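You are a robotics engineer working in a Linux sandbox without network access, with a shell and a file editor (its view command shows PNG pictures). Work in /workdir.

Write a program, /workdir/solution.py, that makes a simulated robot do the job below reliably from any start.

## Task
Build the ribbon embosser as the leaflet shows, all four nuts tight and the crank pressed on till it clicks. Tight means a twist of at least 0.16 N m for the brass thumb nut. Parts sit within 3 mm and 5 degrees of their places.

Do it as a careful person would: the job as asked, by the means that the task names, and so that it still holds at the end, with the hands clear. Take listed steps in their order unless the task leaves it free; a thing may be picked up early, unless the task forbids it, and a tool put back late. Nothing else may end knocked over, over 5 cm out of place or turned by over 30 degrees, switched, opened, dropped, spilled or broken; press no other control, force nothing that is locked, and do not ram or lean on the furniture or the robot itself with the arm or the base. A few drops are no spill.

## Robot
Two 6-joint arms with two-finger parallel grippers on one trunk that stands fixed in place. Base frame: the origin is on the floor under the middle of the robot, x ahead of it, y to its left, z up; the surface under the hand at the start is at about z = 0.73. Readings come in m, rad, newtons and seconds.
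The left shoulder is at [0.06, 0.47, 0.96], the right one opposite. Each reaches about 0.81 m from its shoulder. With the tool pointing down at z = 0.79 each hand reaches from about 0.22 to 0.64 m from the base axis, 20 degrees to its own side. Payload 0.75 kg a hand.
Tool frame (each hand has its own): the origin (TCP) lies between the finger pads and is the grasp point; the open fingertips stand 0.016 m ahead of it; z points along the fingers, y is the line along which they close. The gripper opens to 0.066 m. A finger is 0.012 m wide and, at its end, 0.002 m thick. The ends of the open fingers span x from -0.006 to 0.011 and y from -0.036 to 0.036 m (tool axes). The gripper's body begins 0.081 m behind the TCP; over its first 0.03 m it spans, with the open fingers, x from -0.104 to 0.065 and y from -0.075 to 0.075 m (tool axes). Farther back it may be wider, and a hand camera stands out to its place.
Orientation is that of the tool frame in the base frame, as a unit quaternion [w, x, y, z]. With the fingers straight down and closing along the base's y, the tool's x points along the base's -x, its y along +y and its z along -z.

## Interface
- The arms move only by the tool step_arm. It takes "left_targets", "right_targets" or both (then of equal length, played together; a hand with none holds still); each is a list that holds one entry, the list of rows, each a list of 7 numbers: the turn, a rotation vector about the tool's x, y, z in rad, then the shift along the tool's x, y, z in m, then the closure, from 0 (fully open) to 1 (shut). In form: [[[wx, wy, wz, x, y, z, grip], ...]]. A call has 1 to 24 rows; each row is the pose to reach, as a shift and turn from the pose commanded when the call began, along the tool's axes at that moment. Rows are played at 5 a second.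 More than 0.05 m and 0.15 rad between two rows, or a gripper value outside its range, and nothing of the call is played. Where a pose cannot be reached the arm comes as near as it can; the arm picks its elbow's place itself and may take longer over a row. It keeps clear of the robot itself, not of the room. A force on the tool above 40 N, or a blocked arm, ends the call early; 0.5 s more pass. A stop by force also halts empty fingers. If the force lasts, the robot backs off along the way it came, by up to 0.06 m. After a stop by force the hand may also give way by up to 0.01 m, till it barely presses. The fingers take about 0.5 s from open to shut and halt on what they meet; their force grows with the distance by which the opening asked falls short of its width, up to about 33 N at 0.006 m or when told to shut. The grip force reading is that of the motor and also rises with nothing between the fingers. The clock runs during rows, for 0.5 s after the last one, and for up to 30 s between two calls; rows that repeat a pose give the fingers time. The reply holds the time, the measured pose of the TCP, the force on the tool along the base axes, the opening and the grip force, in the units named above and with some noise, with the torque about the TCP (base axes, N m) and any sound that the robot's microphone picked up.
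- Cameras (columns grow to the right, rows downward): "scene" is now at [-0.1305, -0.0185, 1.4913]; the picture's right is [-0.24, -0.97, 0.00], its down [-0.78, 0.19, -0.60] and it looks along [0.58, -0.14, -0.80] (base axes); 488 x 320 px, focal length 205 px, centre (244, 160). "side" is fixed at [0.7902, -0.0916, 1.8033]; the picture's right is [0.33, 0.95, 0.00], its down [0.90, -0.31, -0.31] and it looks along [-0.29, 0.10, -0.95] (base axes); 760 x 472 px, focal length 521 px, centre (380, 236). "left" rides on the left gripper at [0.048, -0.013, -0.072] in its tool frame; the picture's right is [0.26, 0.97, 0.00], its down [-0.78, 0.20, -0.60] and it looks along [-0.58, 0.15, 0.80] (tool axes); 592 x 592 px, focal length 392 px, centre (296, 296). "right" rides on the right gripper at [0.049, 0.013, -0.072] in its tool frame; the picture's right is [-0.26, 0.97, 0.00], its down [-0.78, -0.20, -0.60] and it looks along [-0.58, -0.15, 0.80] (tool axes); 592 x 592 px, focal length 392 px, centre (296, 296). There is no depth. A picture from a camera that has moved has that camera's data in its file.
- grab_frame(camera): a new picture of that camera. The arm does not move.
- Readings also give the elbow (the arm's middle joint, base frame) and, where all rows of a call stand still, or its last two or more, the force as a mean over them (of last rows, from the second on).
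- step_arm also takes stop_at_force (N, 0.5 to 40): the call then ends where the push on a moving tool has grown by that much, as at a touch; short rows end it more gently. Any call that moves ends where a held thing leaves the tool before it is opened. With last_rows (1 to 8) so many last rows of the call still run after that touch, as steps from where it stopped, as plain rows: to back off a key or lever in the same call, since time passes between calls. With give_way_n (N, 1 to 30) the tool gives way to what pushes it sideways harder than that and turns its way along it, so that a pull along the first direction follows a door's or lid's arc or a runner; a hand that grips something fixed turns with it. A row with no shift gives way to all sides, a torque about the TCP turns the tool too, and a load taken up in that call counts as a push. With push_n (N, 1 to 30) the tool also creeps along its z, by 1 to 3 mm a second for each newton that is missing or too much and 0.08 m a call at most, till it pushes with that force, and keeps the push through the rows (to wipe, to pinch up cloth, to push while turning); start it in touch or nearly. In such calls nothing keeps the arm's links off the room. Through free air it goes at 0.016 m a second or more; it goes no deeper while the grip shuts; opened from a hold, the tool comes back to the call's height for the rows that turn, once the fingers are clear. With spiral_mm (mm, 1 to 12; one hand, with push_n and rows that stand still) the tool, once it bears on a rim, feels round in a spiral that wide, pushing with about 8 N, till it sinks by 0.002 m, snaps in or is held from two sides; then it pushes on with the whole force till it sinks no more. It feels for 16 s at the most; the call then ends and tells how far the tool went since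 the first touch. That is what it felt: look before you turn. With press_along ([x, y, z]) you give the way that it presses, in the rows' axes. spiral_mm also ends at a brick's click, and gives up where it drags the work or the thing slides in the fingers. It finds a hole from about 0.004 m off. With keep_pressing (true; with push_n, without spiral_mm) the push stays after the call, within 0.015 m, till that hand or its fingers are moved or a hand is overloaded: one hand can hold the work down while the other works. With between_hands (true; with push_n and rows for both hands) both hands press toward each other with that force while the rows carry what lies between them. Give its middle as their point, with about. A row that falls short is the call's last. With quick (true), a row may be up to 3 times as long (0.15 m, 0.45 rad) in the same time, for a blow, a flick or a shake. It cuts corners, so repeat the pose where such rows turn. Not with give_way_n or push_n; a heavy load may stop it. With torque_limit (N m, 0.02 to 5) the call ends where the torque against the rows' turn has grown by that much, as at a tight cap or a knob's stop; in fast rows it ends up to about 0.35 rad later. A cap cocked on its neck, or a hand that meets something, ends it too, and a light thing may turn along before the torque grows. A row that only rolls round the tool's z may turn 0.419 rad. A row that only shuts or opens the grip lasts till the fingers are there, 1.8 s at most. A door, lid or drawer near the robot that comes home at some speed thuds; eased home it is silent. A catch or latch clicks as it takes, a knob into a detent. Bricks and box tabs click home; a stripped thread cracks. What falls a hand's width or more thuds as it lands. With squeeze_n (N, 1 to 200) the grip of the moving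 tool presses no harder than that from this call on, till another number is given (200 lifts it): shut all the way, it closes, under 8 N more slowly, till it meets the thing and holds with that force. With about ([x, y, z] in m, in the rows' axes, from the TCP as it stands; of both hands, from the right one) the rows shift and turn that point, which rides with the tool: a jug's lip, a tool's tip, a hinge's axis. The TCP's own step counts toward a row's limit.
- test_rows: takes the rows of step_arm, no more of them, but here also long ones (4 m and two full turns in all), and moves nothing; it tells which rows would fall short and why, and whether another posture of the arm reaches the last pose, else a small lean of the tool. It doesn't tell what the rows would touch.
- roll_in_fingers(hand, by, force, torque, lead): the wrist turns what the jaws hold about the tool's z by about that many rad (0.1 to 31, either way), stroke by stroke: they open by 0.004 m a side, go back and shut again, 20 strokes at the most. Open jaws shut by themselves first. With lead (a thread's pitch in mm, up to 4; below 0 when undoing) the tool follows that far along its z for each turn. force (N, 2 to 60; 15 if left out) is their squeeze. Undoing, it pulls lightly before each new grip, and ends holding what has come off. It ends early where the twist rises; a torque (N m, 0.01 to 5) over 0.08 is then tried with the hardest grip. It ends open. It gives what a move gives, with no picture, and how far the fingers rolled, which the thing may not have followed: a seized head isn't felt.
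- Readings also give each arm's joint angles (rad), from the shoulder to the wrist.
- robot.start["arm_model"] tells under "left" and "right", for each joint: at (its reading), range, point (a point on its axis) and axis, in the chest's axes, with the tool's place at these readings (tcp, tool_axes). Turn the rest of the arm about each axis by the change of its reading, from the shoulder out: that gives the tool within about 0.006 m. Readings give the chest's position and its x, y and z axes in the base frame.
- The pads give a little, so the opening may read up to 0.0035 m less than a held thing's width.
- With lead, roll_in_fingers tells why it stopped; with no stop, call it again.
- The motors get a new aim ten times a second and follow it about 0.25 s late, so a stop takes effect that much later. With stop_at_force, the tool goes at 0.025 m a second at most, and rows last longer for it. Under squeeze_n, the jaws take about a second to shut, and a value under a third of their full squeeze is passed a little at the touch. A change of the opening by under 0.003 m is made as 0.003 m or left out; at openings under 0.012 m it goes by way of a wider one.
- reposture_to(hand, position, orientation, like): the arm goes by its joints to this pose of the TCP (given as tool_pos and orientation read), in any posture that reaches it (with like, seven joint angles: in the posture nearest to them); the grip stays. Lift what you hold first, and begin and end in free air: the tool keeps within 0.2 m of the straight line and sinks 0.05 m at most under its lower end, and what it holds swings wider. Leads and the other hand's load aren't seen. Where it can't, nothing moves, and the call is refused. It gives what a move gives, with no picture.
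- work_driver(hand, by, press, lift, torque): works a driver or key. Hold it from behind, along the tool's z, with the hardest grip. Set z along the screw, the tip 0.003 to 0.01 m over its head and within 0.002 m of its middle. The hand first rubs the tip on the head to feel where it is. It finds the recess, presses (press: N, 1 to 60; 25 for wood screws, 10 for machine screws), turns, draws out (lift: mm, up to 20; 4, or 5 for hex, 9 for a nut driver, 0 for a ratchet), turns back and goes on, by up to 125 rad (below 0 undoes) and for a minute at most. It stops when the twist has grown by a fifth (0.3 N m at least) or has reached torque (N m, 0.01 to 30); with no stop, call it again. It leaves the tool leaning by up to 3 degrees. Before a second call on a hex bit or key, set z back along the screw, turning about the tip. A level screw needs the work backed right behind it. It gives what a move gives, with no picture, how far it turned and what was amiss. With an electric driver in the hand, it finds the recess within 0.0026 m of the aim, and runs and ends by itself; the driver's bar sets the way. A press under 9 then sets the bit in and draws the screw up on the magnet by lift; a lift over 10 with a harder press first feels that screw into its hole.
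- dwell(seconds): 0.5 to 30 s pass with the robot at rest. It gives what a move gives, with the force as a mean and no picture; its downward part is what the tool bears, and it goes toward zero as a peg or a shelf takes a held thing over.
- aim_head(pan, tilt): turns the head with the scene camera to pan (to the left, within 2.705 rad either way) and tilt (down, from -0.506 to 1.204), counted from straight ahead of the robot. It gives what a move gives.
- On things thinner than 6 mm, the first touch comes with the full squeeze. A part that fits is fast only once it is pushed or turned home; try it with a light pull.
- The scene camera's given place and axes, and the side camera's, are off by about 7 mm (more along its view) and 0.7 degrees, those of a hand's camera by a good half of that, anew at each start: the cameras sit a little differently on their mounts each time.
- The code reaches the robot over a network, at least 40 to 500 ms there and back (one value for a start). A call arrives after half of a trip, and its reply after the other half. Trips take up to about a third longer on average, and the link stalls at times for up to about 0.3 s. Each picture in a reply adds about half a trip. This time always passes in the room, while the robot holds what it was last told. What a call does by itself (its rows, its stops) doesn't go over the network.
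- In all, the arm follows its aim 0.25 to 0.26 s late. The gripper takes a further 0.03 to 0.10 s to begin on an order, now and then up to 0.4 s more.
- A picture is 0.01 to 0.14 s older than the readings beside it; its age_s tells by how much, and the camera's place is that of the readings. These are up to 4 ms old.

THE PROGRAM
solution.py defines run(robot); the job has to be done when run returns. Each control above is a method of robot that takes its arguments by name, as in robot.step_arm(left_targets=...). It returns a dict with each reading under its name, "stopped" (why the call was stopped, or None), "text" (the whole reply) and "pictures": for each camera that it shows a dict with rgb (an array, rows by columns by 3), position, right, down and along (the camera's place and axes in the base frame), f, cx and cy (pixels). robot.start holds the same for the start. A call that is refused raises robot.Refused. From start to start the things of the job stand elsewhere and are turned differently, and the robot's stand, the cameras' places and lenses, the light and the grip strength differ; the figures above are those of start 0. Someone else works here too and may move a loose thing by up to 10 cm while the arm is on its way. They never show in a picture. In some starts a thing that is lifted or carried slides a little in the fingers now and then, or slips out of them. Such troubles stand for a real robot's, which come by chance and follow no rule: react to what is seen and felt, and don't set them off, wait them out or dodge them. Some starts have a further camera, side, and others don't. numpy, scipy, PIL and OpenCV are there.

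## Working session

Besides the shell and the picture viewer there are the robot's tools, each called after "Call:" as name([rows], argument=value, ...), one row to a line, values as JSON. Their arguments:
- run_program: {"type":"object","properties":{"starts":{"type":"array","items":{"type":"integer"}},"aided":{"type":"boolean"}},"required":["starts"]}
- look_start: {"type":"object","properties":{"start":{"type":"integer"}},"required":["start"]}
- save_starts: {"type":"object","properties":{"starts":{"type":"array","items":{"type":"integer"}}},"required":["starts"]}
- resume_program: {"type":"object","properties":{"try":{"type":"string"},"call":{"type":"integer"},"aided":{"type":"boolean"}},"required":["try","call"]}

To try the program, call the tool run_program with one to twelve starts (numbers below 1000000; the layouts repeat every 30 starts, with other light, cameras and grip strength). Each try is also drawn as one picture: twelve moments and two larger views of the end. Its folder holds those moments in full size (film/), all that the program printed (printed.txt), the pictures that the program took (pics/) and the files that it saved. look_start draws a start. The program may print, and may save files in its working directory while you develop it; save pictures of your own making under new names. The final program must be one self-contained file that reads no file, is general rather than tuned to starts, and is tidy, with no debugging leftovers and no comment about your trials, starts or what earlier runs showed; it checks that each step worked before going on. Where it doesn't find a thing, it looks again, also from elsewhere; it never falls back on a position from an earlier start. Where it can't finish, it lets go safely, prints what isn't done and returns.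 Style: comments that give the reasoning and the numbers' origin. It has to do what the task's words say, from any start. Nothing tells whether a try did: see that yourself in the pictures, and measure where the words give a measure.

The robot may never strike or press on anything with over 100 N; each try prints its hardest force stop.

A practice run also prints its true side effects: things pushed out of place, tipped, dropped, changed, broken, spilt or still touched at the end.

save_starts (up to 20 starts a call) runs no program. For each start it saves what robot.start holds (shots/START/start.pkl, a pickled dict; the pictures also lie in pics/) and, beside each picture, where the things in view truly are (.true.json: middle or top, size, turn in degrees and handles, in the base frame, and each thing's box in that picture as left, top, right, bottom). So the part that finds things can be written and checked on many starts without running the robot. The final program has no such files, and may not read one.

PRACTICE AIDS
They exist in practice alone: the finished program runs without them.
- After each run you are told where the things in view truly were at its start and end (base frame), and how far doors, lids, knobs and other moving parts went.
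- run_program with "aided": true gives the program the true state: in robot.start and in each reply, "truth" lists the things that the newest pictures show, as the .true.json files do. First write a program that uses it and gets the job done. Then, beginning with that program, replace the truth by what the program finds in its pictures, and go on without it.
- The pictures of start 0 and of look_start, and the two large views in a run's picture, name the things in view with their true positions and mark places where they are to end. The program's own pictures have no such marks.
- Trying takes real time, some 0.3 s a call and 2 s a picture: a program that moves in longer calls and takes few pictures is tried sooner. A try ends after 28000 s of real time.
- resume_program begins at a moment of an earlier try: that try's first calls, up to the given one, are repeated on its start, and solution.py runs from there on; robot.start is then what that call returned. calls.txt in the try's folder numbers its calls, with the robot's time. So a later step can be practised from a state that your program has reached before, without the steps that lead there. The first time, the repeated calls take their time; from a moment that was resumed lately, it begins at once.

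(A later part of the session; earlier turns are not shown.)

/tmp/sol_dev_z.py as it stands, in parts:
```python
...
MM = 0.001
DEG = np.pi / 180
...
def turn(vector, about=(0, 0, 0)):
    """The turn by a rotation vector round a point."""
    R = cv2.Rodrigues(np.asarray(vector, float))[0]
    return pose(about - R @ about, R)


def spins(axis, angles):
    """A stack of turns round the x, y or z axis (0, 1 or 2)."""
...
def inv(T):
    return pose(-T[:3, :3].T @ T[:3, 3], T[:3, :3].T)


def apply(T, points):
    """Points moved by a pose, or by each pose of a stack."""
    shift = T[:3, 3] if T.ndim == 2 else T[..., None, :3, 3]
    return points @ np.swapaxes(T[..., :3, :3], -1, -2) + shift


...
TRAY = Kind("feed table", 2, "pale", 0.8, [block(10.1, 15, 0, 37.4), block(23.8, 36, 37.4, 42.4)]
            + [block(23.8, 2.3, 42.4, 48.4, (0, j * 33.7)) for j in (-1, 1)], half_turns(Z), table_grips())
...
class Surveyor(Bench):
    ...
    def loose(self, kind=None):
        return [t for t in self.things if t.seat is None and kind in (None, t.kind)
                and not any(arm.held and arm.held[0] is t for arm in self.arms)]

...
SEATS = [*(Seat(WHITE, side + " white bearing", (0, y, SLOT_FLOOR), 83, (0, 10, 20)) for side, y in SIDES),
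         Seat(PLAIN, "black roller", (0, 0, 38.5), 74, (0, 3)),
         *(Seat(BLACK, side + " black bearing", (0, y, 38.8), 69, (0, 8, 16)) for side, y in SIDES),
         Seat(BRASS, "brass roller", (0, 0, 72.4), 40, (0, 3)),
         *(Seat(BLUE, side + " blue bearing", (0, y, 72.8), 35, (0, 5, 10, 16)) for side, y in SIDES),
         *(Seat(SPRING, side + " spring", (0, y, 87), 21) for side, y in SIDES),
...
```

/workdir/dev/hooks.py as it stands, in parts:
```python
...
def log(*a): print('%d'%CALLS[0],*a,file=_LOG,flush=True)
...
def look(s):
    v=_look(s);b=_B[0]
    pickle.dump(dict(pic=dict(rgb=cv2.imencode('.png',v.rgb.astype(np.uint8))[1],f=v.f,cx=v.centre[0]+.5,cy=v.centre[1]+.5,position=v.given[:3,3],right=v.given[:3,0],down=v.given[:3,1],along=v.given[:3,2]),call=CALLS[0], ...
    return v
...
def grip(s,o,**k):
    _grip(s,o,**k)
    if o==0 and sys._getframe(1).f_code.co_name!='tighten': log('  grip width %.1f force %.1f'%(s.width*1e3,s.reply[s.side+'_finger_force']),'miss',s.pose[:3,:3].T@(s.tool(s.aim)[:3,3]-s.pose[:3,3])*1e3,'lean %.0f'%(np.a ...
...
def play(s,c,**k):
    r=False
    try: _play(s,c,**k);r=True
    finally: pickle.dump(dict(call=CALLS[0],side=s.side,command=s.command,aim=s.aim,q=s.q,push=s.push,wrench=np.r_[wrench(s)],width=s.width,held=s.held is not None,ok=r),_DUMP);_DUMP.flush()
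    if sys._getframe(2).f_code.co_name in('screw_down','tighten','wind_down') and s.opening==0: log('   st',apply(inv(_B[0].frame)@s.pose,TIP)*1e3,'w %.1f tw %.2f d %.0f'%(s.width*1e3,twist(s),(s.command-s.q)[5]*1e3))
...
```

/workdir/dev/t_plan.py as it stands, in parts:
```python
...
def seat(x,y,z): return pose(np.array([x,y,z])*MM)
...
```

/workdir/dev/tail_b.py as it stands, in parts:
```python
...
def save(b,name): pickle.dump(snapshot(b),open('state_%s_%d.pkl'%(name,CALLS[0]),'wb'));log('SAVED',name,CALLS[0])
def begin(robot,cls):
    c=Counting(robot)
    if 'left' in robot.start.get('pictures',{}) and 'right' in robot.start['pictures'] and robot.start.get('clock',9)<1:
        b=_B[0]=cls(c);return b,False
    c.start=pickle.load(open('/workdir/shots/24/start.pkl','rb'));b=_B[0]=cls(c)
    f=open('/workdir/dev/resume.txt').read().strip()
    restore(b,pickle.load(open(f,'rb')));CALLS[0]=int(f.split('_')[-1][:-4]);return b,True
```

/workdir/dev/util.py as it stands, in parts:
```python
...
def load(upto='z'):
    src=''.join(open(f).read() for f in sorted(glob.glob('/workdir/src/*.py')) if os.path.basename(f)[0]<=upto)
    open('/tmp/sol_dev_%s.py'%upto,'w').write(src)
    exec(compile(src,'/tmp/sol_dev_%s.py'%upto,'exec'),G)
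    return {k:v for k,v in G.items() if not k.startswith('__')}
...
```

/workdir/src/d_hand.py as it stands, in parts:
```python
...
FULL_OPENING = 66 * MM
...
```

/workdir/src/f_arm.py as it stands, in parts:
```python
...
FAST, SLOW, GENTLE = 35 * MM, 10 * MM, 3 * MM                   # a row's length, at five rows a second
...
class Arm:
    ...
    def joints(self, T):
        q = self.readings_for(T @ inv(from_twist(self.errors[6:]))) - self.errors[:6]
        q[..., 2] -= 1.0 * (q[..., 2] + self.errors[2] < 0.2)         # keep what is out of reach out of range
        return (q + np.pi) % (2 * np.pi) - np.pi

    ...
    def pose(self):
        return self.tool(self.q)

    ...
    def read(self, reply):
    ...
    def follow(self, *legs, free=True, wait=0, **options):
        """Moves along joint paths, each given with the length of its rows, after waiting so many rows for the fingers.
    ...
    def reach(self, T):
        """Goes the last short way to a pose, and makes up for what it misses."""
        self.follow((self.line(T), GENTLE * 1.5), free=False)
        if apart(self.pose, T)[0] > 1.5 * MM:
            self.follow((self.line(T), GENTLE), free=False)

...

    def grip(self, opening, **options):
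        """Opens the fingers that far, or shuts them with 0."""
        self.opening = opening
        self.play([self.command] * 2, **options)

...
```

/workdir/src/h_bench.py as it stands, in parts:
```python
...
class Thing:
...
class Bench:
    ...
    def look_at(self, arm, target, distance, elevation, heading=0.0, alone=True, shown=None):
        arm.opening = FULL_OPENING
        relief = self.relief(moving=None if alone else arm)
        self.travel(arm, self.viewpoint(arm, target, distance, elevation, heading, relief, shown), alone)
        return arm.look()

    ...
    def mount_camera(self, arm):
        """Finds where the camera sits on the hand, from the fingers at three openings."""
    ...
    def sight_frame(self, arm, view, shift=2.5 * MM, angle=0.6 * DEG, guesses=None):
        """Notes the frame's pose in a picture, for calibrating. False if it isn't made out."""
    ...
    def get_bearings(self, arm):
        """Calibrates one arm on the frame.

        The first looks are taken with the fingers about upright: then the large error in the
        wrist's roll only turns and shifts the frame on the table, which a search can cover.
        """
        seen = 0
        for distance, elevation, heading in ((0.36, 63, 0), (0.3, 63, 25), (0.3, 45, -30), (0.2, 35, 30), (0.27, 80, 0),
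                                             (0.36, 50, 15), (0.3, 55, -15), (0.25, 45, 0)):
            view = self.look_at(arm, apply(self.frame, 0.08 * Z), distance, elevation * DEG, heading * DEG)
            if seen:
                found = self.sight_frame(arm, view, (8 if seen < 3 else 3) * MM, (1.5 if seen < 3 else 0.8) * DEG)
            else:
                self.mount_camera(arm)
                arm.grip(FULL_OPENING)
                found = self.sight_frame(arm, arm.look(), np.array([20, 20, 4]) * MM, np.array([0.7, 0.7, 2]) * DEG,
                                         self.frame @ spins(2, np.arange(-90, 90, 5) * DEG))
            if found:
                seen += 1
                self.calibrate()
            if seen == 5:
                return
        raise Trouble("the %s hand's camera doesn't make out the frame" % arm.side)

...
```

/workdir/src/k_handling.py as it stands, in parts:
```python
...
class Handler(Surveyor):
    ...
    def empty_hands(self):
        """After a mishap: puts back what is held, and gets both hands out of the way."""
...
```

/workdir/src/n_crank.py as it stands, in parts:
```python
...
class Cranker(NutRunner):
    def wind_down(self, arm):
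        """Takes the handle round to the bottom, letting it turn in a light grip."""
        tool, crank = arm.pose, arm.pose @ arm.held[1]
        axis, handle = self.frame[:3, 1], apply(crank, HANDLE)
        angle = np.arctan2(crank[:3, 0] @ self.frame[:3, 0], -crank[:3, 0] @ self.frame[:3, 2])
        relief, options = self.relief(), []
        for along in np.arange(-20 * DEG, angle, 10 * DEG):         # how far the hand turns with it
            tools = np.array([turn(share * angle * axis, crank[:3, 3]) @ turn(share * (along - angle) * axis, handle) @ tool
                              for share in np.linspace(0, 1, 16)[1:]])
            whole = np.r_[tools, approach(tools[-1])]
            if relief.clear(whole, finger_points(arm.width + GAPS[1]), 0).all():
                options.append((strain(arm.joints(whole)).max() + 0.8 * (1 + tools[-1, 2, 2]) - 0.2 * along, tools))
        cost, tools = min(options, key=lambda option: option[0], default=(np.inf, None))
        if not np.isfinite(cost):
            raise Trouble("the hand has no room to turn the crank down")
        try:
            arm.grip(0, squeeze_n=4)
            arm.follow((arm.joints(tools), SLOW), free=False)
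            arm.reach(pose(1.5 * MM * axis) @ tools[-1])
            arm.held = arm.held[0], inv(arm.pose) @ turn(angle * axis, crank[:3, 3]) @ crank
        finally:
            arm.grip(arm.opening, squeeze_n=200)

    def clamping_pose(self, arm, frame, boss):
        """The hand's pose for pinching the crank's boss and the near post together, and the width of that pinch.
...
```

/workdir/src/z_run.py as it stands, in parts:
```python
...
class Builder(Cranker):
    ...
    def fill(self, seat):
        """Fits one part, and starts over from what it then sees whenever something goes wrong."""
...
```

```bash
cd /workdir; python3 - <<'E'
import re
def sub(f,a,b):
    s=open(f).read(); assert s.count(a)==1,(f,a,s.count(a)); open(f,'w').write(s.replace(a,b))
sub('src/f_arm.py','''    def grip(self, opening, **options):
        """Opens the fingers that far, or shuts them with 0."""
        self.opening = opening
        self.play([self.command] * 2, **options)''','''    def grip(self, opening, squeeze=200):
        """Opens the fingers that far, or shuts them with 0; a squeeze of 200 N stands for all they have."""
        self.opening = opening
        self.play([self.command] * 2, squeeze_n=squeeze)''')
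sub('src/n_crank.py','''        try:
            arm.grip(0, squeeze_n=4)
            arm.follow((arm.joints(tools), SLOW), free=False)
            arm.reach(pose(1.5 * MM * axis) @ tools[-1])
            arm.held = arm.held[0], inv(arm.pose) @ turn(angle * axis, crank[:3, 3]) @ crank
        finally:
            arm.grip(arm.opening, squeeze_n=200)
''','''        arm.grip(0, squeeze=4)
        arm.follow((arm.joints(tools), SLOW), free=False)
        arm.reach(pose(1.5 * MM * axis) @ tools[-1])
        arm.held = arm.held[0], inv(arm.pose) @ turn(angle * axis, crank[:3, 3]) @ crank
''')
sub('src/h_bench.py','''            view = self.look_at(arm, apply(self.frame, 0.08 * Z), distance, elevation * DEG, heading * DEG)
            if seen:
                found = self.sight_frame(arm, view, (8 if seen < 3 else 3) * MM, (1.5 if seen < 3 else 0.8) * DEG)
            else:
                self.mount_camera(arm)
                arm.grip(FULL_OPENING)
                found = self.sight_frame(arm, arm.look(), np.array([20, 20, 4]) * MM, np.array([0.7, 0.7, 2]) * DEG,
                                         self.frame @ spins(2, np.arange(-90, 90, 5) * DEG))
            if found:
''','''            found = False
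            with contextlib.suppress(Trouble):
                view = self.look_at(arm, apply(self.frame, 0.08 * Z), distance, elevation * DEG, heading * DEG)
                if seen:
                    found = self.sight_frame(arm, view, (8 if seen < 3 else 3) * MM, (1.5 if seen < 3 else 0.8) * DEG)
                else:
                    self.mount_camera(arm)
                    arm.grip(FULL_OPENING)
                    found = self.sight_frame(arm, arm.look(), np.array([20, 20, 4]) * MM, np.array([0.7, 0.7, 2]) * DEG,
                                             self.frame @ spins(2, np.arange(-90, 90, 5) * DEG))
            if found:
''')
E
cat > dev/tail_x.py <<'E'
def attempt(b,seat):
    try: b.fill(seat);log('DONE',seat.name);return True
    except Trouble as e:
        print('FAILED',e);log('FAILED',seat.name)
        with contextlib.suppress(Trouble,b.robot.Refused): b.empty_hands()
        b.busy_with=None
    finally: save(b,'job')
def run(robot):
    global ATTEMPTS
    ATTEMPTS=2
    b,resumed=begin(robot,Builder)
    for a in b.arms: a.look()
    b.things=[t for t in b.things if t.seat is not None]
    for t in pickle.load(open('/workdir/runs/024_start24/state_surveyed_383.pkl','rb'))['things']:
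        if t['seat'] is None: b.things.append(Thing(globals()[t['kind']],t['pose']));b.things[-1].votes=3
    far=SEATS[16];far.releases=far.releases[-1:]
    attempt(b,SEATS[14])
    for t in b.loose(TRAY): t.setbacks[:]=3;t.setbacks[[378,405]]=0
    attempt(b,far)
    for t in b.loose(TRAY): t.setbacks[:]=0
    attempt(b,SEATS[17]);attempt(b,SEATS[18])
E
export OMP_NUM_THREADS=1; dev/build.sh dev/hooks.py dev/tail_b.py dev/tail_x.py; cat dev/smoke.py; cat dev/resume.txt; cat dev/lg.sh; cat dev/sv.py; cat src/c_view.py src/d_hand.py
```

```text
built 2357 lines
# runs solution.py's run() up to the first robot call
import runpy,os,sys,traceback
os.makedirs('/tmp/smoke',exist_ok=True);os.chdir('/tmp/smoke')
class Done(BaseException): pass
class R:
    start={};Refused=KeyError
    def __getattr__(s,n):
        def f(**k): raise Done(n)
        return f
try: runpy.run_path('/workdir/solution.py')['run'](R())
except Done as e: print('smoke ok',e)
/workdir/runs/021_start24/state_s12_349.pkl
#!/bin/sh
# dev/lg.sh RUN [grep -v pattern]
sed 's/shift/s/; s/turn/t/; s/score/sc/; s/  */ /g; s/find //; s/<genexpr>/frame/' /workdir/runs/$1*/log.txt | grep -Ev "${2:-zzzz}" | cut -c1-${3:-120}
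# sv.py RUN call call ... : overlays of the state at those looks
import sys;sys.path.insert(0,'/workdir/dev')
from util import *
globals().update(load('z'))
run=sys.argv[1];size=int(os.environ.get('S',400));T=[]
d=glob.glob('/workdir/runs/%s*'%run)[0]
allv=sorted(int(f[-8:-4]) for f in glob.glob(d+'/view*.pkl'))
calls=[]
for a in sys.argv[2:]:
    if '-' in a: lo,hi=map(int,a.split('-'));calls+=[c for c in allv if lo<=c<=hi]
    else: calls.append(max(c for c in allv if c<=int(a)))
for c in calls:
    v=loadview(d,c);items=[]
    if not os.environ.get('BARE'):
        if v.held: items.append((v.held[0].solid,v.held[1]))
        h=v.arm['held'][0] if v.arm['held'] else -1
        items+=[(t['kind'].solid,t['pose']) for k,t in enumerate(v.things) if t['seat'] is None and k!=h]
    z=int(os.environ.get('Z',0))
    crop=None if not z else (296-z,230-z,296+z,230+z)
    T.append(label(overlay(v,items,size=size,crop=crop,flip=bool(os.environ.get('F'))),'%d %s'%(c,v.d['side'][0])))
grid(T,min(len(T),int(os.environ.get('C',1600//size))))


# ---------------------------------------------------------------- pictures

def sample(image, uv):
    uv = np.asarray(uv, np.float32)
    flat = cv2.remap(image, uv.reshape(len(uv), -1, 2), None, cv2.INTER_LINEAR, borderMode=cv2.BORDER_CONSTANT)
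    return flat.reshape(uv.shape[:-1] + image.shape[2:])


class View:
    """A picture, its camera's pose, and what is known to block the sight."""

    def __init__(self, picture):
        self.rgb = np.asarray(picture["rgb"], np.float32)
        self.f = float(picture["f"])
        self.centre = np.array([picture["cx"], picture["cy"]]) - 0.5       # in pixel indices
        axes = np.array([picture[k] for k in ("right", "down", "along")], float).T
        self.given = pose(picture["position"], nearest_rotation(axes))
        self.camera = self.given
        self.free = np.ones(self.rgb.shape[:2], np.float32)
        smooth = cv2.GaussianBlur(self.rgb, (0, 0), 0.8)
        self.dx, self.dy = (cv2.Scharr(smooth, -1, i, 1 - i) / 32 for i in (1, 0))
        # Most of a picture is plain, so the lower gradients tell its grain.
        self.grain = max(0.15, np.percentile(np.linalg.norm(self.dx[::3, ::3], axis=2), 40))
        self.edge_maps = {}

    def cut_out(self, points):
        """The part of the picture round some points, to be kept without the rest."""
        uv = self.pixel(points)
        (u0, v0), (u1, v1) = (np.maximum(corner, 0).astype(int) for corner in (uv.min(0) - 25, uv.max(0) + 25))
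        part = copy.copy(self)
        part.rgb, part.dx, part.dy, part.free = (a[v0:v1, u0:u1].copy() for a in (self.rgb, self.dx, self.dy, self.free))
        part.centre, part.edge_maps = self.centre - [u0, v0], {}
        return part

    def project(self, points):
        """Pixels of points given in the camera's frame."""
        return points[..., :2] / np.maximum(points[..., 2:], 1e-3) * self.f + self.centre

    def pixel(self, points):
        return self.project(apply(inv(self.camera), np.asarray(points, float)))

    def on_level(self, uv, z):
        """Where the rays through these pixels meet the level plane at height z."""
        uv = np.asarray(uv, float)
        rays = np.concatenate([(uv - self.centre) / self.f, np.ones(uv.shape[:-1] + (1,))], -1)
        rays = rays @ self.camera[:3, :3].T
        return self.camera[:3, 3] + rays * (z - self.camera[2, 3]) / np.minimum(rays[..., 2:], -1e-3)

    def cover(self, solid, T):
        """The mask of the pixels that a solid covers."""
        triangles = apply(inv(self.camera) @ T, solid.triangles)
        mask = np.zeros(self.free.shape, np.uint8)
        for corners in self.project(triangles[(triangles[..., 2] > 2 * MM).all(1)]):
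            cv2.fillConvexPoly(mask, (corners * 8).round().astype(np.int32), 1, shift=3)
        return mask

    def edges(self, solid, T, others=(), pitch=3.0):
        """A solid's visible edge points and their tangents, in its own frame, some pitch pixels apart."""
        M = inv(self.camera) @ T
        index = solid.outline(inv(M)[:3, 3])
        p = apply(M, solid.points[index])
        uv = self.project(p)
        keep = (p[:, 2] > 10 * MM) & np.all((uv > 4) & (uv < np.array(self.free.shape[::-1]) - 5), 1)
        if not keep.any():
            return np.zeros((0, 3)), np.zeros((0, 3))
        keep &= sample(self.free, uv) > 0.99
        # Thin out evenly: a point is kept with the share of the pitch that it stands for.
        t = solid.tangents[index] @ M[:3, :3].T
        length = np.linalg.norm(self.project(p + t * solid.spacing) - uv, axis=1)
        keep &= np.diff(np.floor(np.cumsum(np.minimum(length / pitch, 1) * keep)), prepend=0) > 0
        index, p = index[keep], p[keep]
        for other, place in ((solid, T), *others):
            keep = ~hidden(p, apply(inv(self.camera) @ place, other.triangles))
            index, p = index[keep], p[keep]
        return solid.points[index], solid.tangents[index]

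    def edge_map(self, slack):
        """For each of eight directions, how much more edge runs that way than others within slack pixels."""
        if slack not in self.edge_maps:
            xx, yy, xy = (cv2.blur(cv2.transform(a * b, np.ones((1, 3))), (3, 3))
                          for a, b in ((self.dx, self.dx), (self.dy, self.dy), (self.dx, self.dy)))
            size = np.sqrt(np.hypot(xx - yy, 2 * xy))
            clear = np.maximum(size - self.grain, 0) * (size > 0.8 * cv2.dilate(size, np.ones((3, 3)))) * self.free
            strength = clear / (clear + 4 * self.grain)
            cos, sin = ((xx - yy) / (size ** 2 + 1e-6), 2 * xy / (size ** 2 + 1e-6))
            wide = np.ones((2 * (slack // 2) + 1,) * 2)
            maps = np.array([cv2.GaussianBlur(cv2.dilate(
                strength * np.maximum(2.5 * (cos * float(np.cos(a)) + sin * float(np.sin(a))) - 1.5, 0), wide),
                (0, 0), slack / 2) for a in np.arange(8) * np.pi / 4])
            maps -= maps.mean(0)
            maps[:, [0, -1]] = maps[:, :, [0, -1]] = 0
            self.edge_maps[slack] = maps
        return self.edge_maps[slack]

    def edge_peaks(self, uv, normal, reach):
        """Offsets along the normals at which the picture has edges, and their strengths (0 to 1)."""
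        steps = np.arange(-reach - 1, reach + 2)
        tangent = normal @ [[0, 1], [-1, 0]]
        at = (uv[:, None, None] + steps[:, None, None] * normal[:, None, None]
              + np.array([-1.5, 0, 1.5])[:, None] * tangent[:, None, None])
        dx, dy = sample(self.dx, at).mean(2), sample(self.dy, at).mean(2)
        across, along = (np.linalg.norm(dx * d[:, 0, None, None] + dy * d[:, 1, None, None], axis=2)
                         for d in (normal, tangent))
        before, here, after = across[:, :-2], across[:, 1:-1], across[:, 2:]
        peak = (here >= before) & (here > after) & (sample(self.free, at[:, 1:-1, 1]) > 0.5)
        offset = steps[1:-1] + peak * 0.5 * (after - before) / np.maximum(2 * here - before - after, 1e-6)
        clear = np.maximum(here - 2 * along[:, 1:-1] - self.grain, 0) * peak
        return offset, clear / (clear + 3 * self.grain)


class Match:
    """The edges that a picture offers round the outline of a solid at a guessed pose."""

    def __init__(self, view, solid, T, others, reach, pitch=3.0):
        self.view = view
        self.points, self.tangents = view.edges(solid, T, others, pitch)
        if len(self.points):
            M = inv(view.camera) @ T
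            self.uv = view.project(apply(M, self.points))
            ahead = view.project(apply(M, self.points + self.tangents * 0.1 * MM))
            self.normal = unit(ahead - self.uv) @ [[0, -1], [1, 0]]
            self.offsets, self.strengths = view.edge_peaks(self.uv, self.normal, int(np.ceil(reach)))

    def pull(self, T, aside, blur):
        """Each point's offset to the edges within about blur pixels, the trust in it, and the
        offset's derivatives by a twist of the solid and by the camera's being aside."""
        M = inv(self.view.camera) @ T
        p = apply(M, self.points) + [*aside, 0]
        gap = self.offsets - ((self.view.project(p) - self.uv) * self.normal).sum(1)[:, None]
        w = self.strengths * np.exp(-0.5 * (gap / blur) ** 2)
        total = w.sum(1)
        slope = np.c_[self.normal, -(self.normal * p[:, :2]).sum(1) / p[:, 2]] * self.view.f / p[:, 2:]
        own = slope @ M[:3, :3]
        return ((w * gap).sum(1) / np.maximum(total, 1e-9), total / (total + 0.15),
                np.c_[np.cross(self.points, own), own], slope[:, :2])


def spread(T, shift, angle, axes=np.eye(3)):
    """Information matrix on a twist of T, from standard deviations along the given base axes."""
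    B = np.kron(np.eye(2), axes.T @ T[:3, :3])
    return B.T @ np.diag(1 / np.r_[np.broadcast_to(angle, 3), np.broadcast_to(shift, 3)] ** 2) @ B


class Fit:
    """The pose at which a solid's edges lie on those of one or more pictures.

    It is drawn to the guess by the prior. The pictures' edges attract from reach pixels away at
    first, and from ever nearer. score is the share of the outline that ends up on an edge, and
    weakest is that share for the direction that does worst.
    Neighbouring points share their errors, so all together count as no more than worth points
    that are each a pixel unsure.
    """

    def __init__(self, views, solid, guess, prior, others=(), reach=8.0, start=None, pitch=3.0, worth=25):
        T = guess if start is None else start
        self.score, self.weakest, self.count, self.information = 0.0, 0.0, 0, prior
        blur, asides = reach / 2, np.zeros((len(views), 2))
        firmness = 1 / (1.2 * MM if len(views) > 1 else 1e-6) ** 2      # by so much two pictures disagree
        while True:
            matches = {k: Match(v, solid, T, others, 2.5 * blur + 1 + 3 * (len(views) > 1), pitch) for k, v in enumerate(views)}
            seeing = [k for k, match in matches.items() if len(match.points)]
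            if not seeing:
                break
            for _ in range(5):
                gap, trust, J, beside = zip(*(matches[k].pull(T, asides[k], blur) for k in seeing))
                gap, trust, J = np.concatenate(gap), np.concatenate(trust), np.c_[np.concatenate(J), block_diag(*beside)]
                w = trust / max(1.0, blur / 2) ** 2 / (1 + len(trust) / (worth * len(seeing)))
                information = block_diag(prior, firmness * np.eye(2 * len(seeing))) + (J.T * w) @ J
                back = np.r_[prior @ to_twist(inv(guess) @ T), firmness * asides[seeing].ravel()]
                step = np.linalg.solve(information, J.T @ (w * gap) - back)
                T, self.information = T @ from_twist(step[:6]), information[:6, :6]
                asides[seeing] += step[6:].reshape(-1, 2)
            if blur <= 0.8:
                hits = trust * np.exp(-gap ** 2) / 0.85
                normals = np.concatenate([matches[k].normal for k in seeing])
                shares = np.linalg.solve(normals.T @ normals + 1e-3 * np.eye(2), (normals.T * hits) @ normals)
                self.score, self.weakest, self.count = hits.mean(), np.linalg.eigvals(shares).real.min(), len(hits)
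                break
            blur = max(0.8, blur / 1.8)
        self.pose = T


DRAWS = np.random.default_rng(0).normal(size=(4000, 6)).astype(np.float32)


def scan(view, solid, guess, prior, others=(), slack=4, draws=2000):
    """Of random poses round a guess, the one whose outline meets most edges: (merit, pose)."""
    points, tangents = view.edges(solid, guess, others, pitch=slack + 1)
    if len(points) < 10:
        return 0.0, guess
    keep = np.linspace(0, len(points) - 1, min(len(points), 200)).astype(int)
    points, tangents = points[keep], tangents[keep]
    M = inv(view.camera) @ guess
    p = apply(M, points)
    uv = view.project(p)
    way = view.project(apply(M, points + tangents * 0.1 * MM)) - uv
    direction = np.round(np.arctan2(way[:, 0], -way[:, 1]) * 8 / np.pi).astype(np.int32) % 8
    twists = DRAWS[:draws] @ np.linalg.cholesky(np.linalg.inv(prior)).T.astype(np.float32)
    maps = view.edge_map(slack)
    index = direction
    for k, size in ((1, maps.shape[1]), (0, maps.shape[2])):       # pixels move linearly with small twists
        slope = (M[k, :3] - p[:, k, None] / p[:, 2:] * M[2, :3]) * view.f / p[:, 2:]
        moved = twists @ np.c_[np.cross(points, slope), slope].T.astype(np.float32) + (uv[:, k] + 0.5).astype(np.float32)
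        index = index * size + np.clip(moved, 0, size - 1).astype(np.int32)
    merit = maps.take(index).mean(1)
    return float(merit.max()), guess @ from_twist(twists[merit.argmax()].astype(float))


def find(view, solid, guess, prior, others=(), slack=4, worth=25):
    """A fit that also succeeds when the guess is many pixels off."""
    rough = scan(view, solid, guess, prior / 1.5, others, 2 * slack)[1]
    finer = scan(view, solid, rough, prior * 6, others, slack)[1]
    fits = [Fit([view], solid, guess, prior, others, reach=1.5 * slack, start=start, worth=worth) for start in (finer, guess)]
    return max(fits, key=lambda fit: fit.score)


# ---------------------------------------------------------------- the hand
# Sizes in mm in the tool frame, measured on the hand cameras' own pictures of the hands.

FULL_OPENING = 66 * MM
EMPTY = 0.6 * MM                        # shut fingers that read less than this hold nothing
TIP = np.array([3.2, 0, 16.1]) * MM     # middle of the line in which the shut fingertips meet
TAPER = 0.1                             # the inner faces draw apart towards the palm: only the tips pinch


def finger_pieces():
    """The finger on the +y side when shut: two struts that meet in the tip, a bulge and a foot."""
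    def ring(x0, x1, z):
        back = 16.1 - z
        inner, outer = TAPER * back, 2.2 + 0.42 * min(back, 57.6)
        return [(x0, inner, z), (x1, inner, z), (x1, outer, z), (x0, outer, z)]

    front, rear = (lambda z: 8.1 + 0.2 * (16.1 - z)), (lambda z: -1.7 - 0.363 * (16.1 - z))
    arc = np.linspace(-88, 88, 12) * DEG
    return [loft([ring(front(z) - 9.8, front(z), z) for z in (-41.5, 16.1)]),
            loft([ring(rear(z), rear(z) + 10, z) for z in (-63.5, -41.5, 16.1)]),
            loft([ring(13.9, 14.9 + 10.2 * np.cos(a), -48.5 + 10.2 * np.sin(a)) for a in arc]),
            loft([ring(-19, 17.8, z) for z in (-76.5, -55.3)])]


FINGERS = [Solid([piece * [1, side, 1] for piece in finger_pieces()]) for side in (1, -1)]


def fingers(opening):
    return Solid.joined([(finger, pose(side * opening / 2 * Y)) for finger, side in zip(FINGERS, (1, -1))])


def thinned(points, cell):
    """One point of each cube of that size."""
    return points[np.unique(np.floor(points / cell), axis=0, return_index=True)[1]]


def box_points(*ranges):
    """Points 12 mm or less apart on the faces of a box."""
    axes = [np.linspace(lo, hi, int(np.ceil((hi - lo) / 12)) + 1) for lo, hi in ranges]
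    points = np.array(list(itertools.product(*axes)))
    return points[((points == points.min(0)) | (points == points.max(0))).any(1)] * MM


def finger_points(opening):
    """Points on both fingers, densest towards the tips, for keeping them clear of things."""
    one = FINGER_POINTS + opening / 2 * Y
    return np.r_[one, one * [1, -1, 1]]


FINGER_POINTS = np.r_[thinned(FINGERS[0].points[FINGERS[0].points[:, 2] > 0], 3 * MM),
                      thinned(FINGERS[0].points[FINGERS[0].points[:, 2] <= 0], 7 * MM)]
# The cameras' poses in the tool frame (twists), the mean over many calibrations.
CAMERA_MOUNTS = {"left": (-0.54339, -0.41818, 1.264, 0.04828, -0.01286, -0.07364),
                 "right": (-0.44767, -0.58243, 1.75926, 0.04822, 0.01273, -0.07284)}
# Slide rail, motor, a depth camera, the wrist, and either hand's own camera with its bracket.
BODY_POINTS = np.concatenate([
    box_points((-17, 19), (-74, 74), (-95, -73)), box_points((-28, 17), (-22, 22), (-132, -95)),
    box_points((-106, -58), (-22, 22), (-132, -96)), box_points((-30, 30), (-30, 30), (-230, -140))[::2],
    *(apply(from_twist(np.array(mount)), box_points((-8, 8), (-8, 8), (-16, 0))) for mount in CAMERA_MOUNTS.values()),
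    box_points((28, 42), (-14, 14), (-86, -78))])
BODY = Solid([block(86, 74, -132, -70, (-20, 0)), block(40, 40, -240, -132)], spacing=20)      # as the other hand shuns it
```

Call:
resume_program(try="021_start24", call=349, aided=true)

```text
start 24: the program ran to its end; ended at 2034 s after 424 calls; force stops 0; side effects: none; picture: runs/030_start24/film.png
truly, at the start (base frame, m): white lower bearing middle [0.294, 0.126, 0.746], turned -74.0 degrees; black middle bearing middle [0.361, -0.049, 0.756], turned 104.0 degrees; blue upper bearing middle [0.346, 0.025, 0.752], turned -138.0 degrees; red buffer spring middle [0.407, 0.151, 0.749], turned 23.0 degrees; bridge bar middle [0.312, -0.095, 0.744], turned -90.0 degrees; feed table middle [0.547, -0.205, 0.764], turned -90.0 degrees; white lower bearing middle [0.395, 0.269, 0.746], turned -162.0 degrees; black middle bearing middle [0.367, 0.19, 0.756], turned -18.0 degrees; blue upper bearing middle [0.303, 0.17, 0.752], turned -4.0 degrees; red buffer spring middle [0.274, -0.263, 0.749], turned -119.0 degrees; bridge bar middle [0.403, -0.184, 0.744], turned 157.0 degrees; feed table middle [0.591, -0.332, 0.764], turned -122.0 degrees; black plain roller middle [0.451, 0.162, 0.756], turned 0.0 degrees; brass pattern roller middle [0.536, 0.151, 0.756], turned 0.0 degrees; brass thumb nut middle [0.273, -0.189, 0.745], turned -67.0 degrees; brass thumb nut middle [0.361, -0.357, 0.745], turned 115.0 degrees
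truly, at the end (base frame, m): white lower bearing middle [0.457, -0.112, 0.772], turned 90.0 degrees; black middle bearing middle [0.456, -0.112, 0.796], turned 90.0 degrees; blue upper bearing middle [0.457, 0.012, 0.826], turned -90.0 degrees; red buffer spring middle [0.456, 0.012, 0.837], turned 180.0 degrees; bridge bar middle [0.457, -0.112, 0.853], turned 90.0 degrees; feed table middle [0.505, -0.056, 0.782], turned -90.0 degrees; white lower bearing middle [0.456, 0.012, 0.772], turned -90.0 degrees; black middle bearing middle [0.457, 0.012, 0.796], turned 90.0 degrees; blue upper bearing middle [0.457, -0.112, 0.826], turned -91.0 degrees; red buffer spring middle [0.456, -0.112, 0.837], turned -68.0 degrees; bridge bar middle [0.456, 0.011, 0.853], turned 90.0 degrees; feed table middle [0.411, -0.05, 0.776], turned -90.0 degrees; black plain roller middle [0.457, -0.05, 0.778], turned 0.0 degrees; brass pattern roller middle [0.457, -0.06, 0.812], turned -1.0 degrees; brass thumb nut middle [0.273, -0.189, 0.745], turned -67.0 degrees; brass thumb nut middle [0.361, -0.357, 0.745], turned 115.0 degrees
far feed table: the far feed table isn't seen home
far feed table: the feed table is no longer where it was
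FAILED the far feed table can't be fitted
near feed table: the feed table is no longer where it was
crank: the right arm: stopped in row 7 (right hand): the held thing left the tool; the commanded pose is now the measured one
```

```bash
cd /workdir; dev/lg.sh 030 "^[0-9]+ +(st|frame) " 150 | sed -n 1,400p | awk '$1>440' | head -230
```

```text
442 frame_as_seen sc 0.48 n 1064 s [ 0.05 -0.45 0.08] t [ 0. -0.02 -0. ]
442 gauge sc 0.61 n 165 s [-0.25 -0.17 0.34] t [ 0.1 -0.03 -0.02]
442 GAUGE 1.3 [-0.2 -0.62 1.34] [([0.48, -0.113, 0.866], 54.0)]
449 TEXT step_arm stopped in row 18 (right hand): the held thing left the tool; the commanded pose is now the measured one ['stopped in row 18 (right 
449 TROUBLE the right arm: stopped in row 18 (right hand): the held thing left the tool; the commanded pose is now the measured one
456 frame_as_seen sc 0.44 n 1095 s [ 0.16 -0.46 0.09] t [ 0.01 -0.03 0.03]
456 gauge sc 0.69 n 162 s [-0.22 -0.12 -0.06] t [ 0.04 -0.07 0.01]
456 GAUGE 0.3 [-0.05 -0.58 0.37] [([0.48, -0.113, 0.865], -174.0)]
464 frame_as_seen sc 0.46 n 1037 s [ 0.03 -0.44 0.07] t [ 0.01 -0.02 0.02]
464 gauge sc 0.66 n 166 s [-0.38 -0.09 0.27] t [ 0.07 -0.11 0.02]
464 GAUGE 0.1 [-0.36 -0.53 0.16] [([0.48, -0.113, 0.865], -175.0)]
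465 DONE far right nut
465 SAVED job 465
465 PLAN feed table [ 90.79 -154.71 27.51] right grip 490 [-170. 26. -0.6]
468 refit sc 0.75 n 399 s [-0.74 -0.14 0.82] t [0.23 0.16 0.06]
470 refit sc 0.74 n 430 s [-0.23 0.16 -0.13] t [0.02 0.02 0.12]
474 grip width 47.0 force 31.0 miss [ 0.19 0.2 -1.08] lean 1
476 check_hold sc 0.73 n 406 s [-0.08 -0.31 -0.03] t [-0.04 0.03 -0.08]
476 check_hold sc 0.73 n 407 s [-0.11 -0.33 -0.08] t [-0.1 0.21 -0.13]
479 check_hold sc 0.64 n 408 s [-0.08 -0.1 -0.24] t [-0.15 0.07 0.04]
479 check_hold sc 0.64 n 408 s [-0.11 -0.19 -0.35] t [-0.59 0.54 -0.03]
481 bring [-167.96 26.89 0.63] miss [-2.04 -0.87 -3.23] [ 3.6 5.8 11. ]
483 PLAN feed table [-170. 26. 28.32] right grip 383 goal 0
485 refit sc 0.72 n 381 s [2.23 0.65 1.05] t [ 0.06 0.16 -0.05]
487 refit sc 0.69 n 392 s [-0.03 -0.16 0.15] t [ 0. 0.01 -0.05]
490 grip width 10.8 force 31.2 miss [-1.27 -0.86 -0.39] lean 51
492 check_hold sc 0.52 n 338 s [-0.89 -1.7 1.37] t [1.36 0.71 0.64]
492 check_hold sc 0.72 n 338 s [-1.46 -1.09 0.7 ] t [1.67 1.45 0.88]
493 FETCHED goal 0 drop 6.500000000000001 q [0.39 0.94 1.41 1.52 0.96 2.55]
494 check_hold sc 0.60 n 337 s [-0.17 0.28 0. ] t [ 0. -0.11 -0.02]
494 check_hold sc 0.59 n 336 s [-0.18 0.31 0.03] t [-0.02 -0.22 -0.06]
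497 frame_as_seen sc 0.46 n 995 s [-0.85 -0.3 0.32] t [ 0.01 0.02 -0.01]
497 check_hold sc 0.72 n 282 s [ 1.39 -0. 0.11] t [ 0.23 -0.48 -0.45]
497 check_hold sc 0.72 n 281 s [ 1.6 -0.25 -0.11] t [ 0.15 -0.77 -0.46]
497 WATCH [ 3.68 -0.94 26.44] lean [ 7.17 -16.16] yaw -1.4
499 frame_as_seen sc 0.44 n 976 s [-0.84 -0.25 0.31] t [ 0. 0.02 -0.01]
499 check_hold sc 0.71 n 280 s [ 0.16 0.06 -0.28] t [ 0.12 -0.38 0.09]
499 check_hold sc 0.72 n 280 s [ 0.28 -0.07 -0.49] t [ 0.11 -0.48 0.09]
499 WATCH [-1.34 0.81 21.85] lean [ 7.12 -16.05] yaw -1.2
501 bring [46.31 1.56 26.28] miss [-1.41 -0.35 -0.2 ] [-9.9 -4.2 5.5]
502 bring [45.65 1.32 21.04] miss [ 0.74 -1.63 0.06] [-11.1 -4.7 5.4]
503 bring [45.81 1.14 20.06] miss [-0.21 -0.63 -3.36] [-13.3 -7.6 9.7]
504 frame_as_seen sc 0.50 n 930 s [-0.55 -0.11 0.23] t [ 0. 0.02 -0. ]
504 check_hold sc 0.68 n 258 s [ 0.02 -0.23 -0.19] t [0.65 0.32 0.13]
504 check_hold sc 0.69 n 259 s [-0.02 -0.06 -0.26] t [0.82 0.59 0.27]
504 WATCH [-0.51 1.17 9.7 ] lean [ 7.71 -16.89] yaw -1.3
506 frame_as_seen sc 0.47 n 898 s [-0.62 -0.2 0.23] t [ 0. 0.02 -0. ]
506 check_hold sc 0.71 n 281 s [-0.19 -0.02 -0.24] t [0.13 0.04 0.09]
506 check_hold sc 0.71 n 280 s [-0.16 -0.03 -0.33] t [0.17 0.07 0.12]
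506 WATCH [ 0.39 -0.6 23.73] lean [ 7.24 -16.12] yaw -1.1
508 frame_as_seen sc 0.47 n 876 s [-0.65 -0.19 0.24] t [0. 0.02 0. ]
508 check_hold sc 0.73 n 284 s [ 0.16 0.04 -0.08] t [-0.01 0.03 -0.1 ]
508 check_hold sc 0.73 n 285 s [ 0.18 -0.05 -0.17] t [-0.05 0. -0.15]
508 WATCH [-1.99 2.48 24.19] lean [ 7.22 -15.94] yaw -1.3
510 bring [43.79 3.54 26.99] miss [ 0.3 -1.54 -0.91] [-9.2 -3.4 4.4]
511 bring [45.63 0.78 20.25] miss [ 0.76 -1.08 0.85] [-11.1 -4.5 5.6]
512 bring [45.48 0.9 20.02] miss [ 0.11 -0.4 -3.32] [-12.3 -6.9 10. ]
513 frame_as_seen sc 0.48 n 875 s [-0.56 0.1 0.26] t [0. 0.02 0. ]
513 check_hold sc 0.69 n 258 s [ 0.11 -0.05 0.03] t [0.09 0.02 0.09]
513 check_hold sc 0.69 n 258 s [ 0.11 -0.01 0.04] t [0.13 0.05 0.11]
513 WATCH [-0.57 0.87 9.42] lean [ 7.62 -16.22] yaw -1.4
515 frame_as_seen sc 0.47 n 888 s [-0.67 -0. 0.27] t [ 0. 0.02 -0. ]
515 check_hold sc 0.69 n 286 s [ 0.08 0.04 -0.14] t [ 0.04 -0.25 -0.1 ]
515 check_hold sc 0.70 n 285 s [ 0.11 -0.05 -0.23] t [ 0.03 -0.34 -0.15]
515 WATCH [ 0.04 0.13 25.77] lean [ 6.88 -16.19] yaw -1.4
517 frame_as_seen sc 0.47 n 886 s [-0.62 0.01 0.27] t [-0. 0.02 -0. ]
517 check_hold sc 0.70 n 286 s [-0.09 0.02 -0.11] t [-0.06 -0.11 -0.02]
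517 check_hold sc 0.70 n 286 s [-0.08 -0.02 -0.15] t [-0.09 -0.13 -0.05]
517 WATCH [-0.66 -0.49 24.99] lean [ 7.03 -15.95] yaw -1.3
519 bring [45.8 0.44 25.74] miss [-0.2 0.06 0.33] [-10. -4.2 5.3]
520 bring [46.01 1.2 20.71] miss [ 0.38 -1.51 0.38] [-9.2 -3.8 4.2]
521 bring [46.29 1.53 20.5 ] miss [-0.7 -1.02 -3.81] [-0.3 -2.6 6.2]
522 frame_as_seen sc 0.47 n 878 s [-0.64 -0.01 0.38] t [0. 0.03 0. ]
522 check_hold sc 0.69 n 260 s [-0.14 -0.31 0.07] t [0.37 0.11 0.19]
522 check_hold sc 0.69 n 259 s [-0.19 -0.21 0.12] t [0.44 0.23 0.24]
522 WATCH [-0.12 1.35 10.15] lean [ 7.53 -16.48] yaw -1.4
524 frame_as_seen sc 0.46 n 892 s [-0.67 -0.04 0.35] t [ 0. 0.02 -0. ]
524 check_hold sc 0.72 n 285 s [ 0.16 0.24 -0.05] t [-0.03 -0.05 -0.08]
524 check_hold sc 0.72 n 285 s [ 0.15 0.26 -0.04] t [-0.02 -0.05 -0.09]
524 WATCH [ 0.37 0.3 26.68] lean [ 6.91 -16.06] yaw -1.1
526 frame_as_seen sc 0.47 n 877 s [-0.72 -0.03 0.36] t [ 0. 0.03 -0. ]
526 check_hold sc 0.72 n 289 s [-0.01 -0.05 0.05] t [ 0.09 0.06 -0.04]
526 check_hold sc 0.73 n 290 s [-0.03 -0.04 0.08] t [ 0.09 0.07 -0.05]
526 WATCH [-2.02 4.34 27.1 ] lean [ 6.91 -16.27] yaw -1.2
528 bring [42.98 3.96 27.92] miss [ 0.32 -1.16 -1.84] [-7.5 -3.3 5.6]
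529 bring [45.93 0.74 21.14] miss [ 0.47 -1.05 -0.04] [-11.6 -4. 5.5]
530 bring [45.92 0.82 19.36] miss [-0.32 -0.32 -2.66] [-14.1 -7.2 8.7]
531 frame_as_seen sc 0.47 n 873 s [-0.56 0.07 0.38] t [0. 0.03 0. ]
531 check_hold sc 0.69 n 258 s [-0.01 -0.12 0.24] t [0.06 0.14 0.18]
531 check_hold sc 0.70 n 257 s [-0.05 -0. 0.35] t [0.12 0.2 0.23]
531 WATCH [-0.37 0.68 8.98] lean [ 7.34 -16.54] yaw -1.2
534 frame_as_seen sc 0.41 n 1007 s [-0.71 -0.01 0.25] t [-0. 0.02 -0. ]
534 HOME? 0.38 n 202 [-1.81 1.77 11.11] [-1.17 -1.4 0.09]
538 frame_as_seen sc 0.43 n 818 s [-0.27 0.17 -0.2 ] t [-0.01 -0.02 -0.04]
538 HOME? 0.34 n 263 [ 2.04 -5.4 4.58] [8.19 5.21 2.36]
541 frame_as_seen sc 0.36 n 919 s [-0.54 -0.3 0.13] t [ 0. 0.04 -0.03]
541 HOME? 0.29 n 288 [ 2.76 -8.8 5.3 ] [7.28 2.88 1.27]
544 frame_as_seen sc 0.41 n 871 s [-0.41 0.32 -0.17] t [-0. -0.02 -0.01]
544 HOME? 0.36 n 265 [ 2.12 -5.34 4.56] [8.21 5.27 2.48]
544 TROUBLE the far feed table isn't seen home
546 frame_as_seen sc 0.00 n 0 s [0. 0. 0.] t [0. 0. 0.]
546 HOME? 0.00 n 0 [-0. -0. -0.] [0. 0. 0.]
548 frame_as_seen sc 0.46 n 1026 s [-0.1 -0.05 -0.02] t [ 0.02 -0. 0.01]
548 HOME? 0.28 n 118 [ 4.39 -5.13 4.29] [ 4.65 3.51 -1.25]
551 frame_as_seen sc 0.38 n 1055 s [ 0.09 -0.39 0.1 ] t [0. 0.01 0.02]
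551 HOME? 0.51 n 212 [ 4.38 -6.79 -2.66] [ 5.88 3.69 -0.84]
553 frame_as_seen sc 0.41 n 1058 s [-0.82 -0.03 0.17] t [ 0.02 0.03 -0.01]
553 HOME? 0.27 n 240 [ 1.5 -1.76 12.75] [1.28 1.65 0.76]
553 PLAN feed table [50.48 -6.79 36.96] right grip 385 goal 0
556 refit sc 0.23 n 344 s [-0.47 3.47 -0.16] t [ 0.06 0.13 -2.04]
556 TROUBLE the feed table is no longer where it was
556 TROUBLE the far feed table can't be fitted
556 FAILED far feed table
558 SAVED job 558
558 PLAN feed table [50.48 -6.79 36.96] right grip 215 goal 3
561 refit sc 0.21 n 355 s [-0.85 2.79 0.71] t [ 0.04 0.22 -1.36]
561 TROUBLE the feed table is no longer where it was
632 SURVEY 18 []
632 PLAN feed table [ 134.5 -281.99 28.35] right grip 353 goal 0
635 refit sc 0.62 n 408 s [-0.31 0.14 -0.3 ] t [ 0.21 0.23 -0.54]
637 refit sc 0.59 n 437 s [0.3 0.26 0.16] t [ 0.03 0.05 -0.07]
640 grip width 11.3 force 31.6 miss [-0.46 0.76 -1.39] lean 51
642 check_hold sc 0.54 n 384 s [-1.27 1.16 -0.2 ] t [-0.5 0.49 0.33]
642 check_hold sc 0.59 n 379 s [-1.12 0.47 0.2 ] t [-0.59 0.95 1.11]
644 FETCHED goal 1 drop 6.500000000000001 q [0.61 0.62 2.01 2.08 0.69 1.88]
645 check_hold sc 0.58 n 75 s [ 0.3 -0.49 0.36] t [-0.32 0.08 0.03]
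645 check_hold sc 0.60 n 72 s [ 0.66 -0.77 0.49] t [-0.97 0.3 0.67]
648 frame_as_seen sc 0.45 n 850 s [-0.52 -0.26 -0.4 ] t [-0.02 -0. -0.01]
648 check_hold sc 0.71 n 413 s [ 0.97 -0.4 0.3 ] t [-0.72 -0.39 0.37]
648 check_hold sc 0.73 n 412 s [ 1.04 -0.49 0.28] t [-0.78 -0.48 0.42]
648 WATCH [ 2.21 0.51 27.9 ] lean [-6.78 -5.13] yaw -0.7
650 frame_as_seen sc 0.43 n 868 s [-0.48 -0.4 -0.39] t [-0.03 0. -0.01]
650 check_hold sc 0.74 n 406 s [ 0.28 0.15 -0.17] t [-0.11 -0.16 0.07]
650 check_hold sc 0.74 n 405 s [ 0.29 0.14 -0.17] t [-0.12 -0.18 0.07]
650 WATCH [ 2.62 0.02 21.09] lean [-6.76 -4.89] yaw -0.4
652 bring [-45.72 1.27 23.09] miss [ 0.82 -0.07 0.12] [-4.8 -4.1 5.8]
653 bring [-46.79 0.31 21.26] miss [ 0.39 -0.61 -0.16] [1.9 3.6 4. ]
654 bring [-46.02 0.21 17.17] miss [ 0.42 0.29 -0.47] [-6.5 -3.9 5.4]
655 frame_as_seen sc 0.38 n 767 s [-0.28 -0.44 0.05] t [-0.02 0.01 -0.01]
655 check_hold sc 0.63 n 410 s [-0.13 0.87 -0.14] t [ 0.32 -0.89 0.66]
655 check_hold sc 0.64 n 409 s [-0.15 1.07 -0.02] t [ 0.42 -1.12 0.8 ]
655 WATCH [0.13 1.34 6.58] lean [-7.46 -5.28] yaw -1.1
658 frame_as_seen sc 0.32 n 1036 s [-0.32 -0.38 -0.41] t [-0.02 0. -0.01]
658 HOME? 0.81 n 442 [-0.06 0.74 1.86] [ 0.36 -0.3 0.06]
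658 DONE near feed table
658 SAVED job 658
658 PLAN crank [ 1.82 -218.22 9.38] right grip 12 goal 2
661 refit sc 0.63 n 348 s [ 0.07 -0.55 0.07] t [-0.24 0.03 0.09]
663 refit sc 0.55 n 385 s [-0.02 0.12 -0.05] t [-0.04 0. 0.15]
666 grip width 20.5 force 31.1 miss [-1.12 -0.86 -0.02] lean 20
668 check_hold sc 0.53 n 407 s [-0.26 -0.32 0.17] t [0.12 0.07 0.14]
668 check_hold sc 0.59 n 332 s [-0.27 -0.5 -0.17] t [-1.03 1.32 0.28]
669 TEXT step_arm stopped in row 7 (right hand): the held thing left the tool; the commanded pose is now the measured one ['stopped in row 7 (right ha
669 TROUBLE the right arm: stopped in row 7 (right hand): the held thing left the tool; the commanded pose is now the measured one
670 grip width 0.0 force 24.2 miss [-0.85 -0.3 2.62] lean 28
736 SURVEY 18 [('thumb n', -82, -208, 4, 40), ('crank', 25, -187, 9, 64)]
736 PLAN crank [ 24.58 -187.38 9.11] right grip 12 goal 2
738 refit sc 0.63 n 354 s [-0.15 -0.51 0.28] t [-0.24 -0.02 0.07]
740 refit sc 0.56 n 387 s [-0.1 0.09 0.04] t [-0.05 -0.01 0.14]
744 grip width 20.5 force 30.9 miss [-1.58 -0.86 0.23] lean 20
746 check_hold sc 0.49 n 380 s [ 0.12 0.2 -0.88] t [-0.23 -0.18 0.08]
746 check_hold sc 0.62 n 379 s [-0.02 -0.03 -0.87] t [-2.31 0.39 -0.16]
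747 FETCHED goal 2 drop 1.0 q [0.4 0.88 1.11 0.52 1.32 1.87]
748 check_hold sc 0.66 n 372 s [-0.23 0.85 -0.58] t [ 0.09 0. -0.01]
748 check_hold sc 0.65 n 381 s [-0.24 0.88 -0.63] t [ 0.26 -0.05 -0.05]
748 frame_as_seen sc 0.41 n 287 s [-0.07 -0.37 0.09] t [ 0. -0. 0.01]
750 check_hold sc 0.66 n 372 s [-0.03 0.05 -0.07] t [ 0.04 0.01 -0.02]
750 check_hold sc 0.66 n 380 s [-0.04 0.06 -0.1 ] t [ 0.14 0. -0.06]
750 frame_as_seen sc 0.44 n 282 s [-0.23 -0.53 0.05] t [ 0. -0.01 0.02]
753 bring [ -0.34 -112.47 72.69] miss [ 0.11 -0.26 -0.24] [-13.7 -5.4 1.3]
754 bring [ 0.58 -102.22 72.25] miss [-0.8 2.3 0.21] [-14.2 -7.3 2.5]
755 grip width 21.3 force 5.4 miss [ 0.94 -0.99 0.69] lean 29
763 frame_as_seen sc 0.32 n 697 s [-0.56 -0.96 -0.08] t [-0.02 -0.01 -0. ]
763 HOME? 0.70 n 391 [-1.49 -2.49 -2.36] [ 5.75 0.64 -0.4 ]
763 frame_as_seen sc 0.32 n 697 s [-0.56 -0.96 -0.08] t [-0.02 -0.01 -0. ]
768 TEXT step_arm None ['heard: snap']
768 grip width 53.2 force 30.6 miss [0.12 6.15 1.45] lean 55
769 press [0. 0. 0.] tip [-16.9 -76.81 68.11] w 53.2 [ 0.2 0.7 -0.9] [-0.26 0.01 -0.22]
773 frame_as_seen sc 0.41 n 644 s [0.04 0.4 0.1 ] t [0.03 0.02 0.03]
773 HOME? 0.61 n 267 [-1.59 0.17 -0.84] [-0.31 0.95 -0.88]
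773 DONE crank
773 SAVED job 773
```

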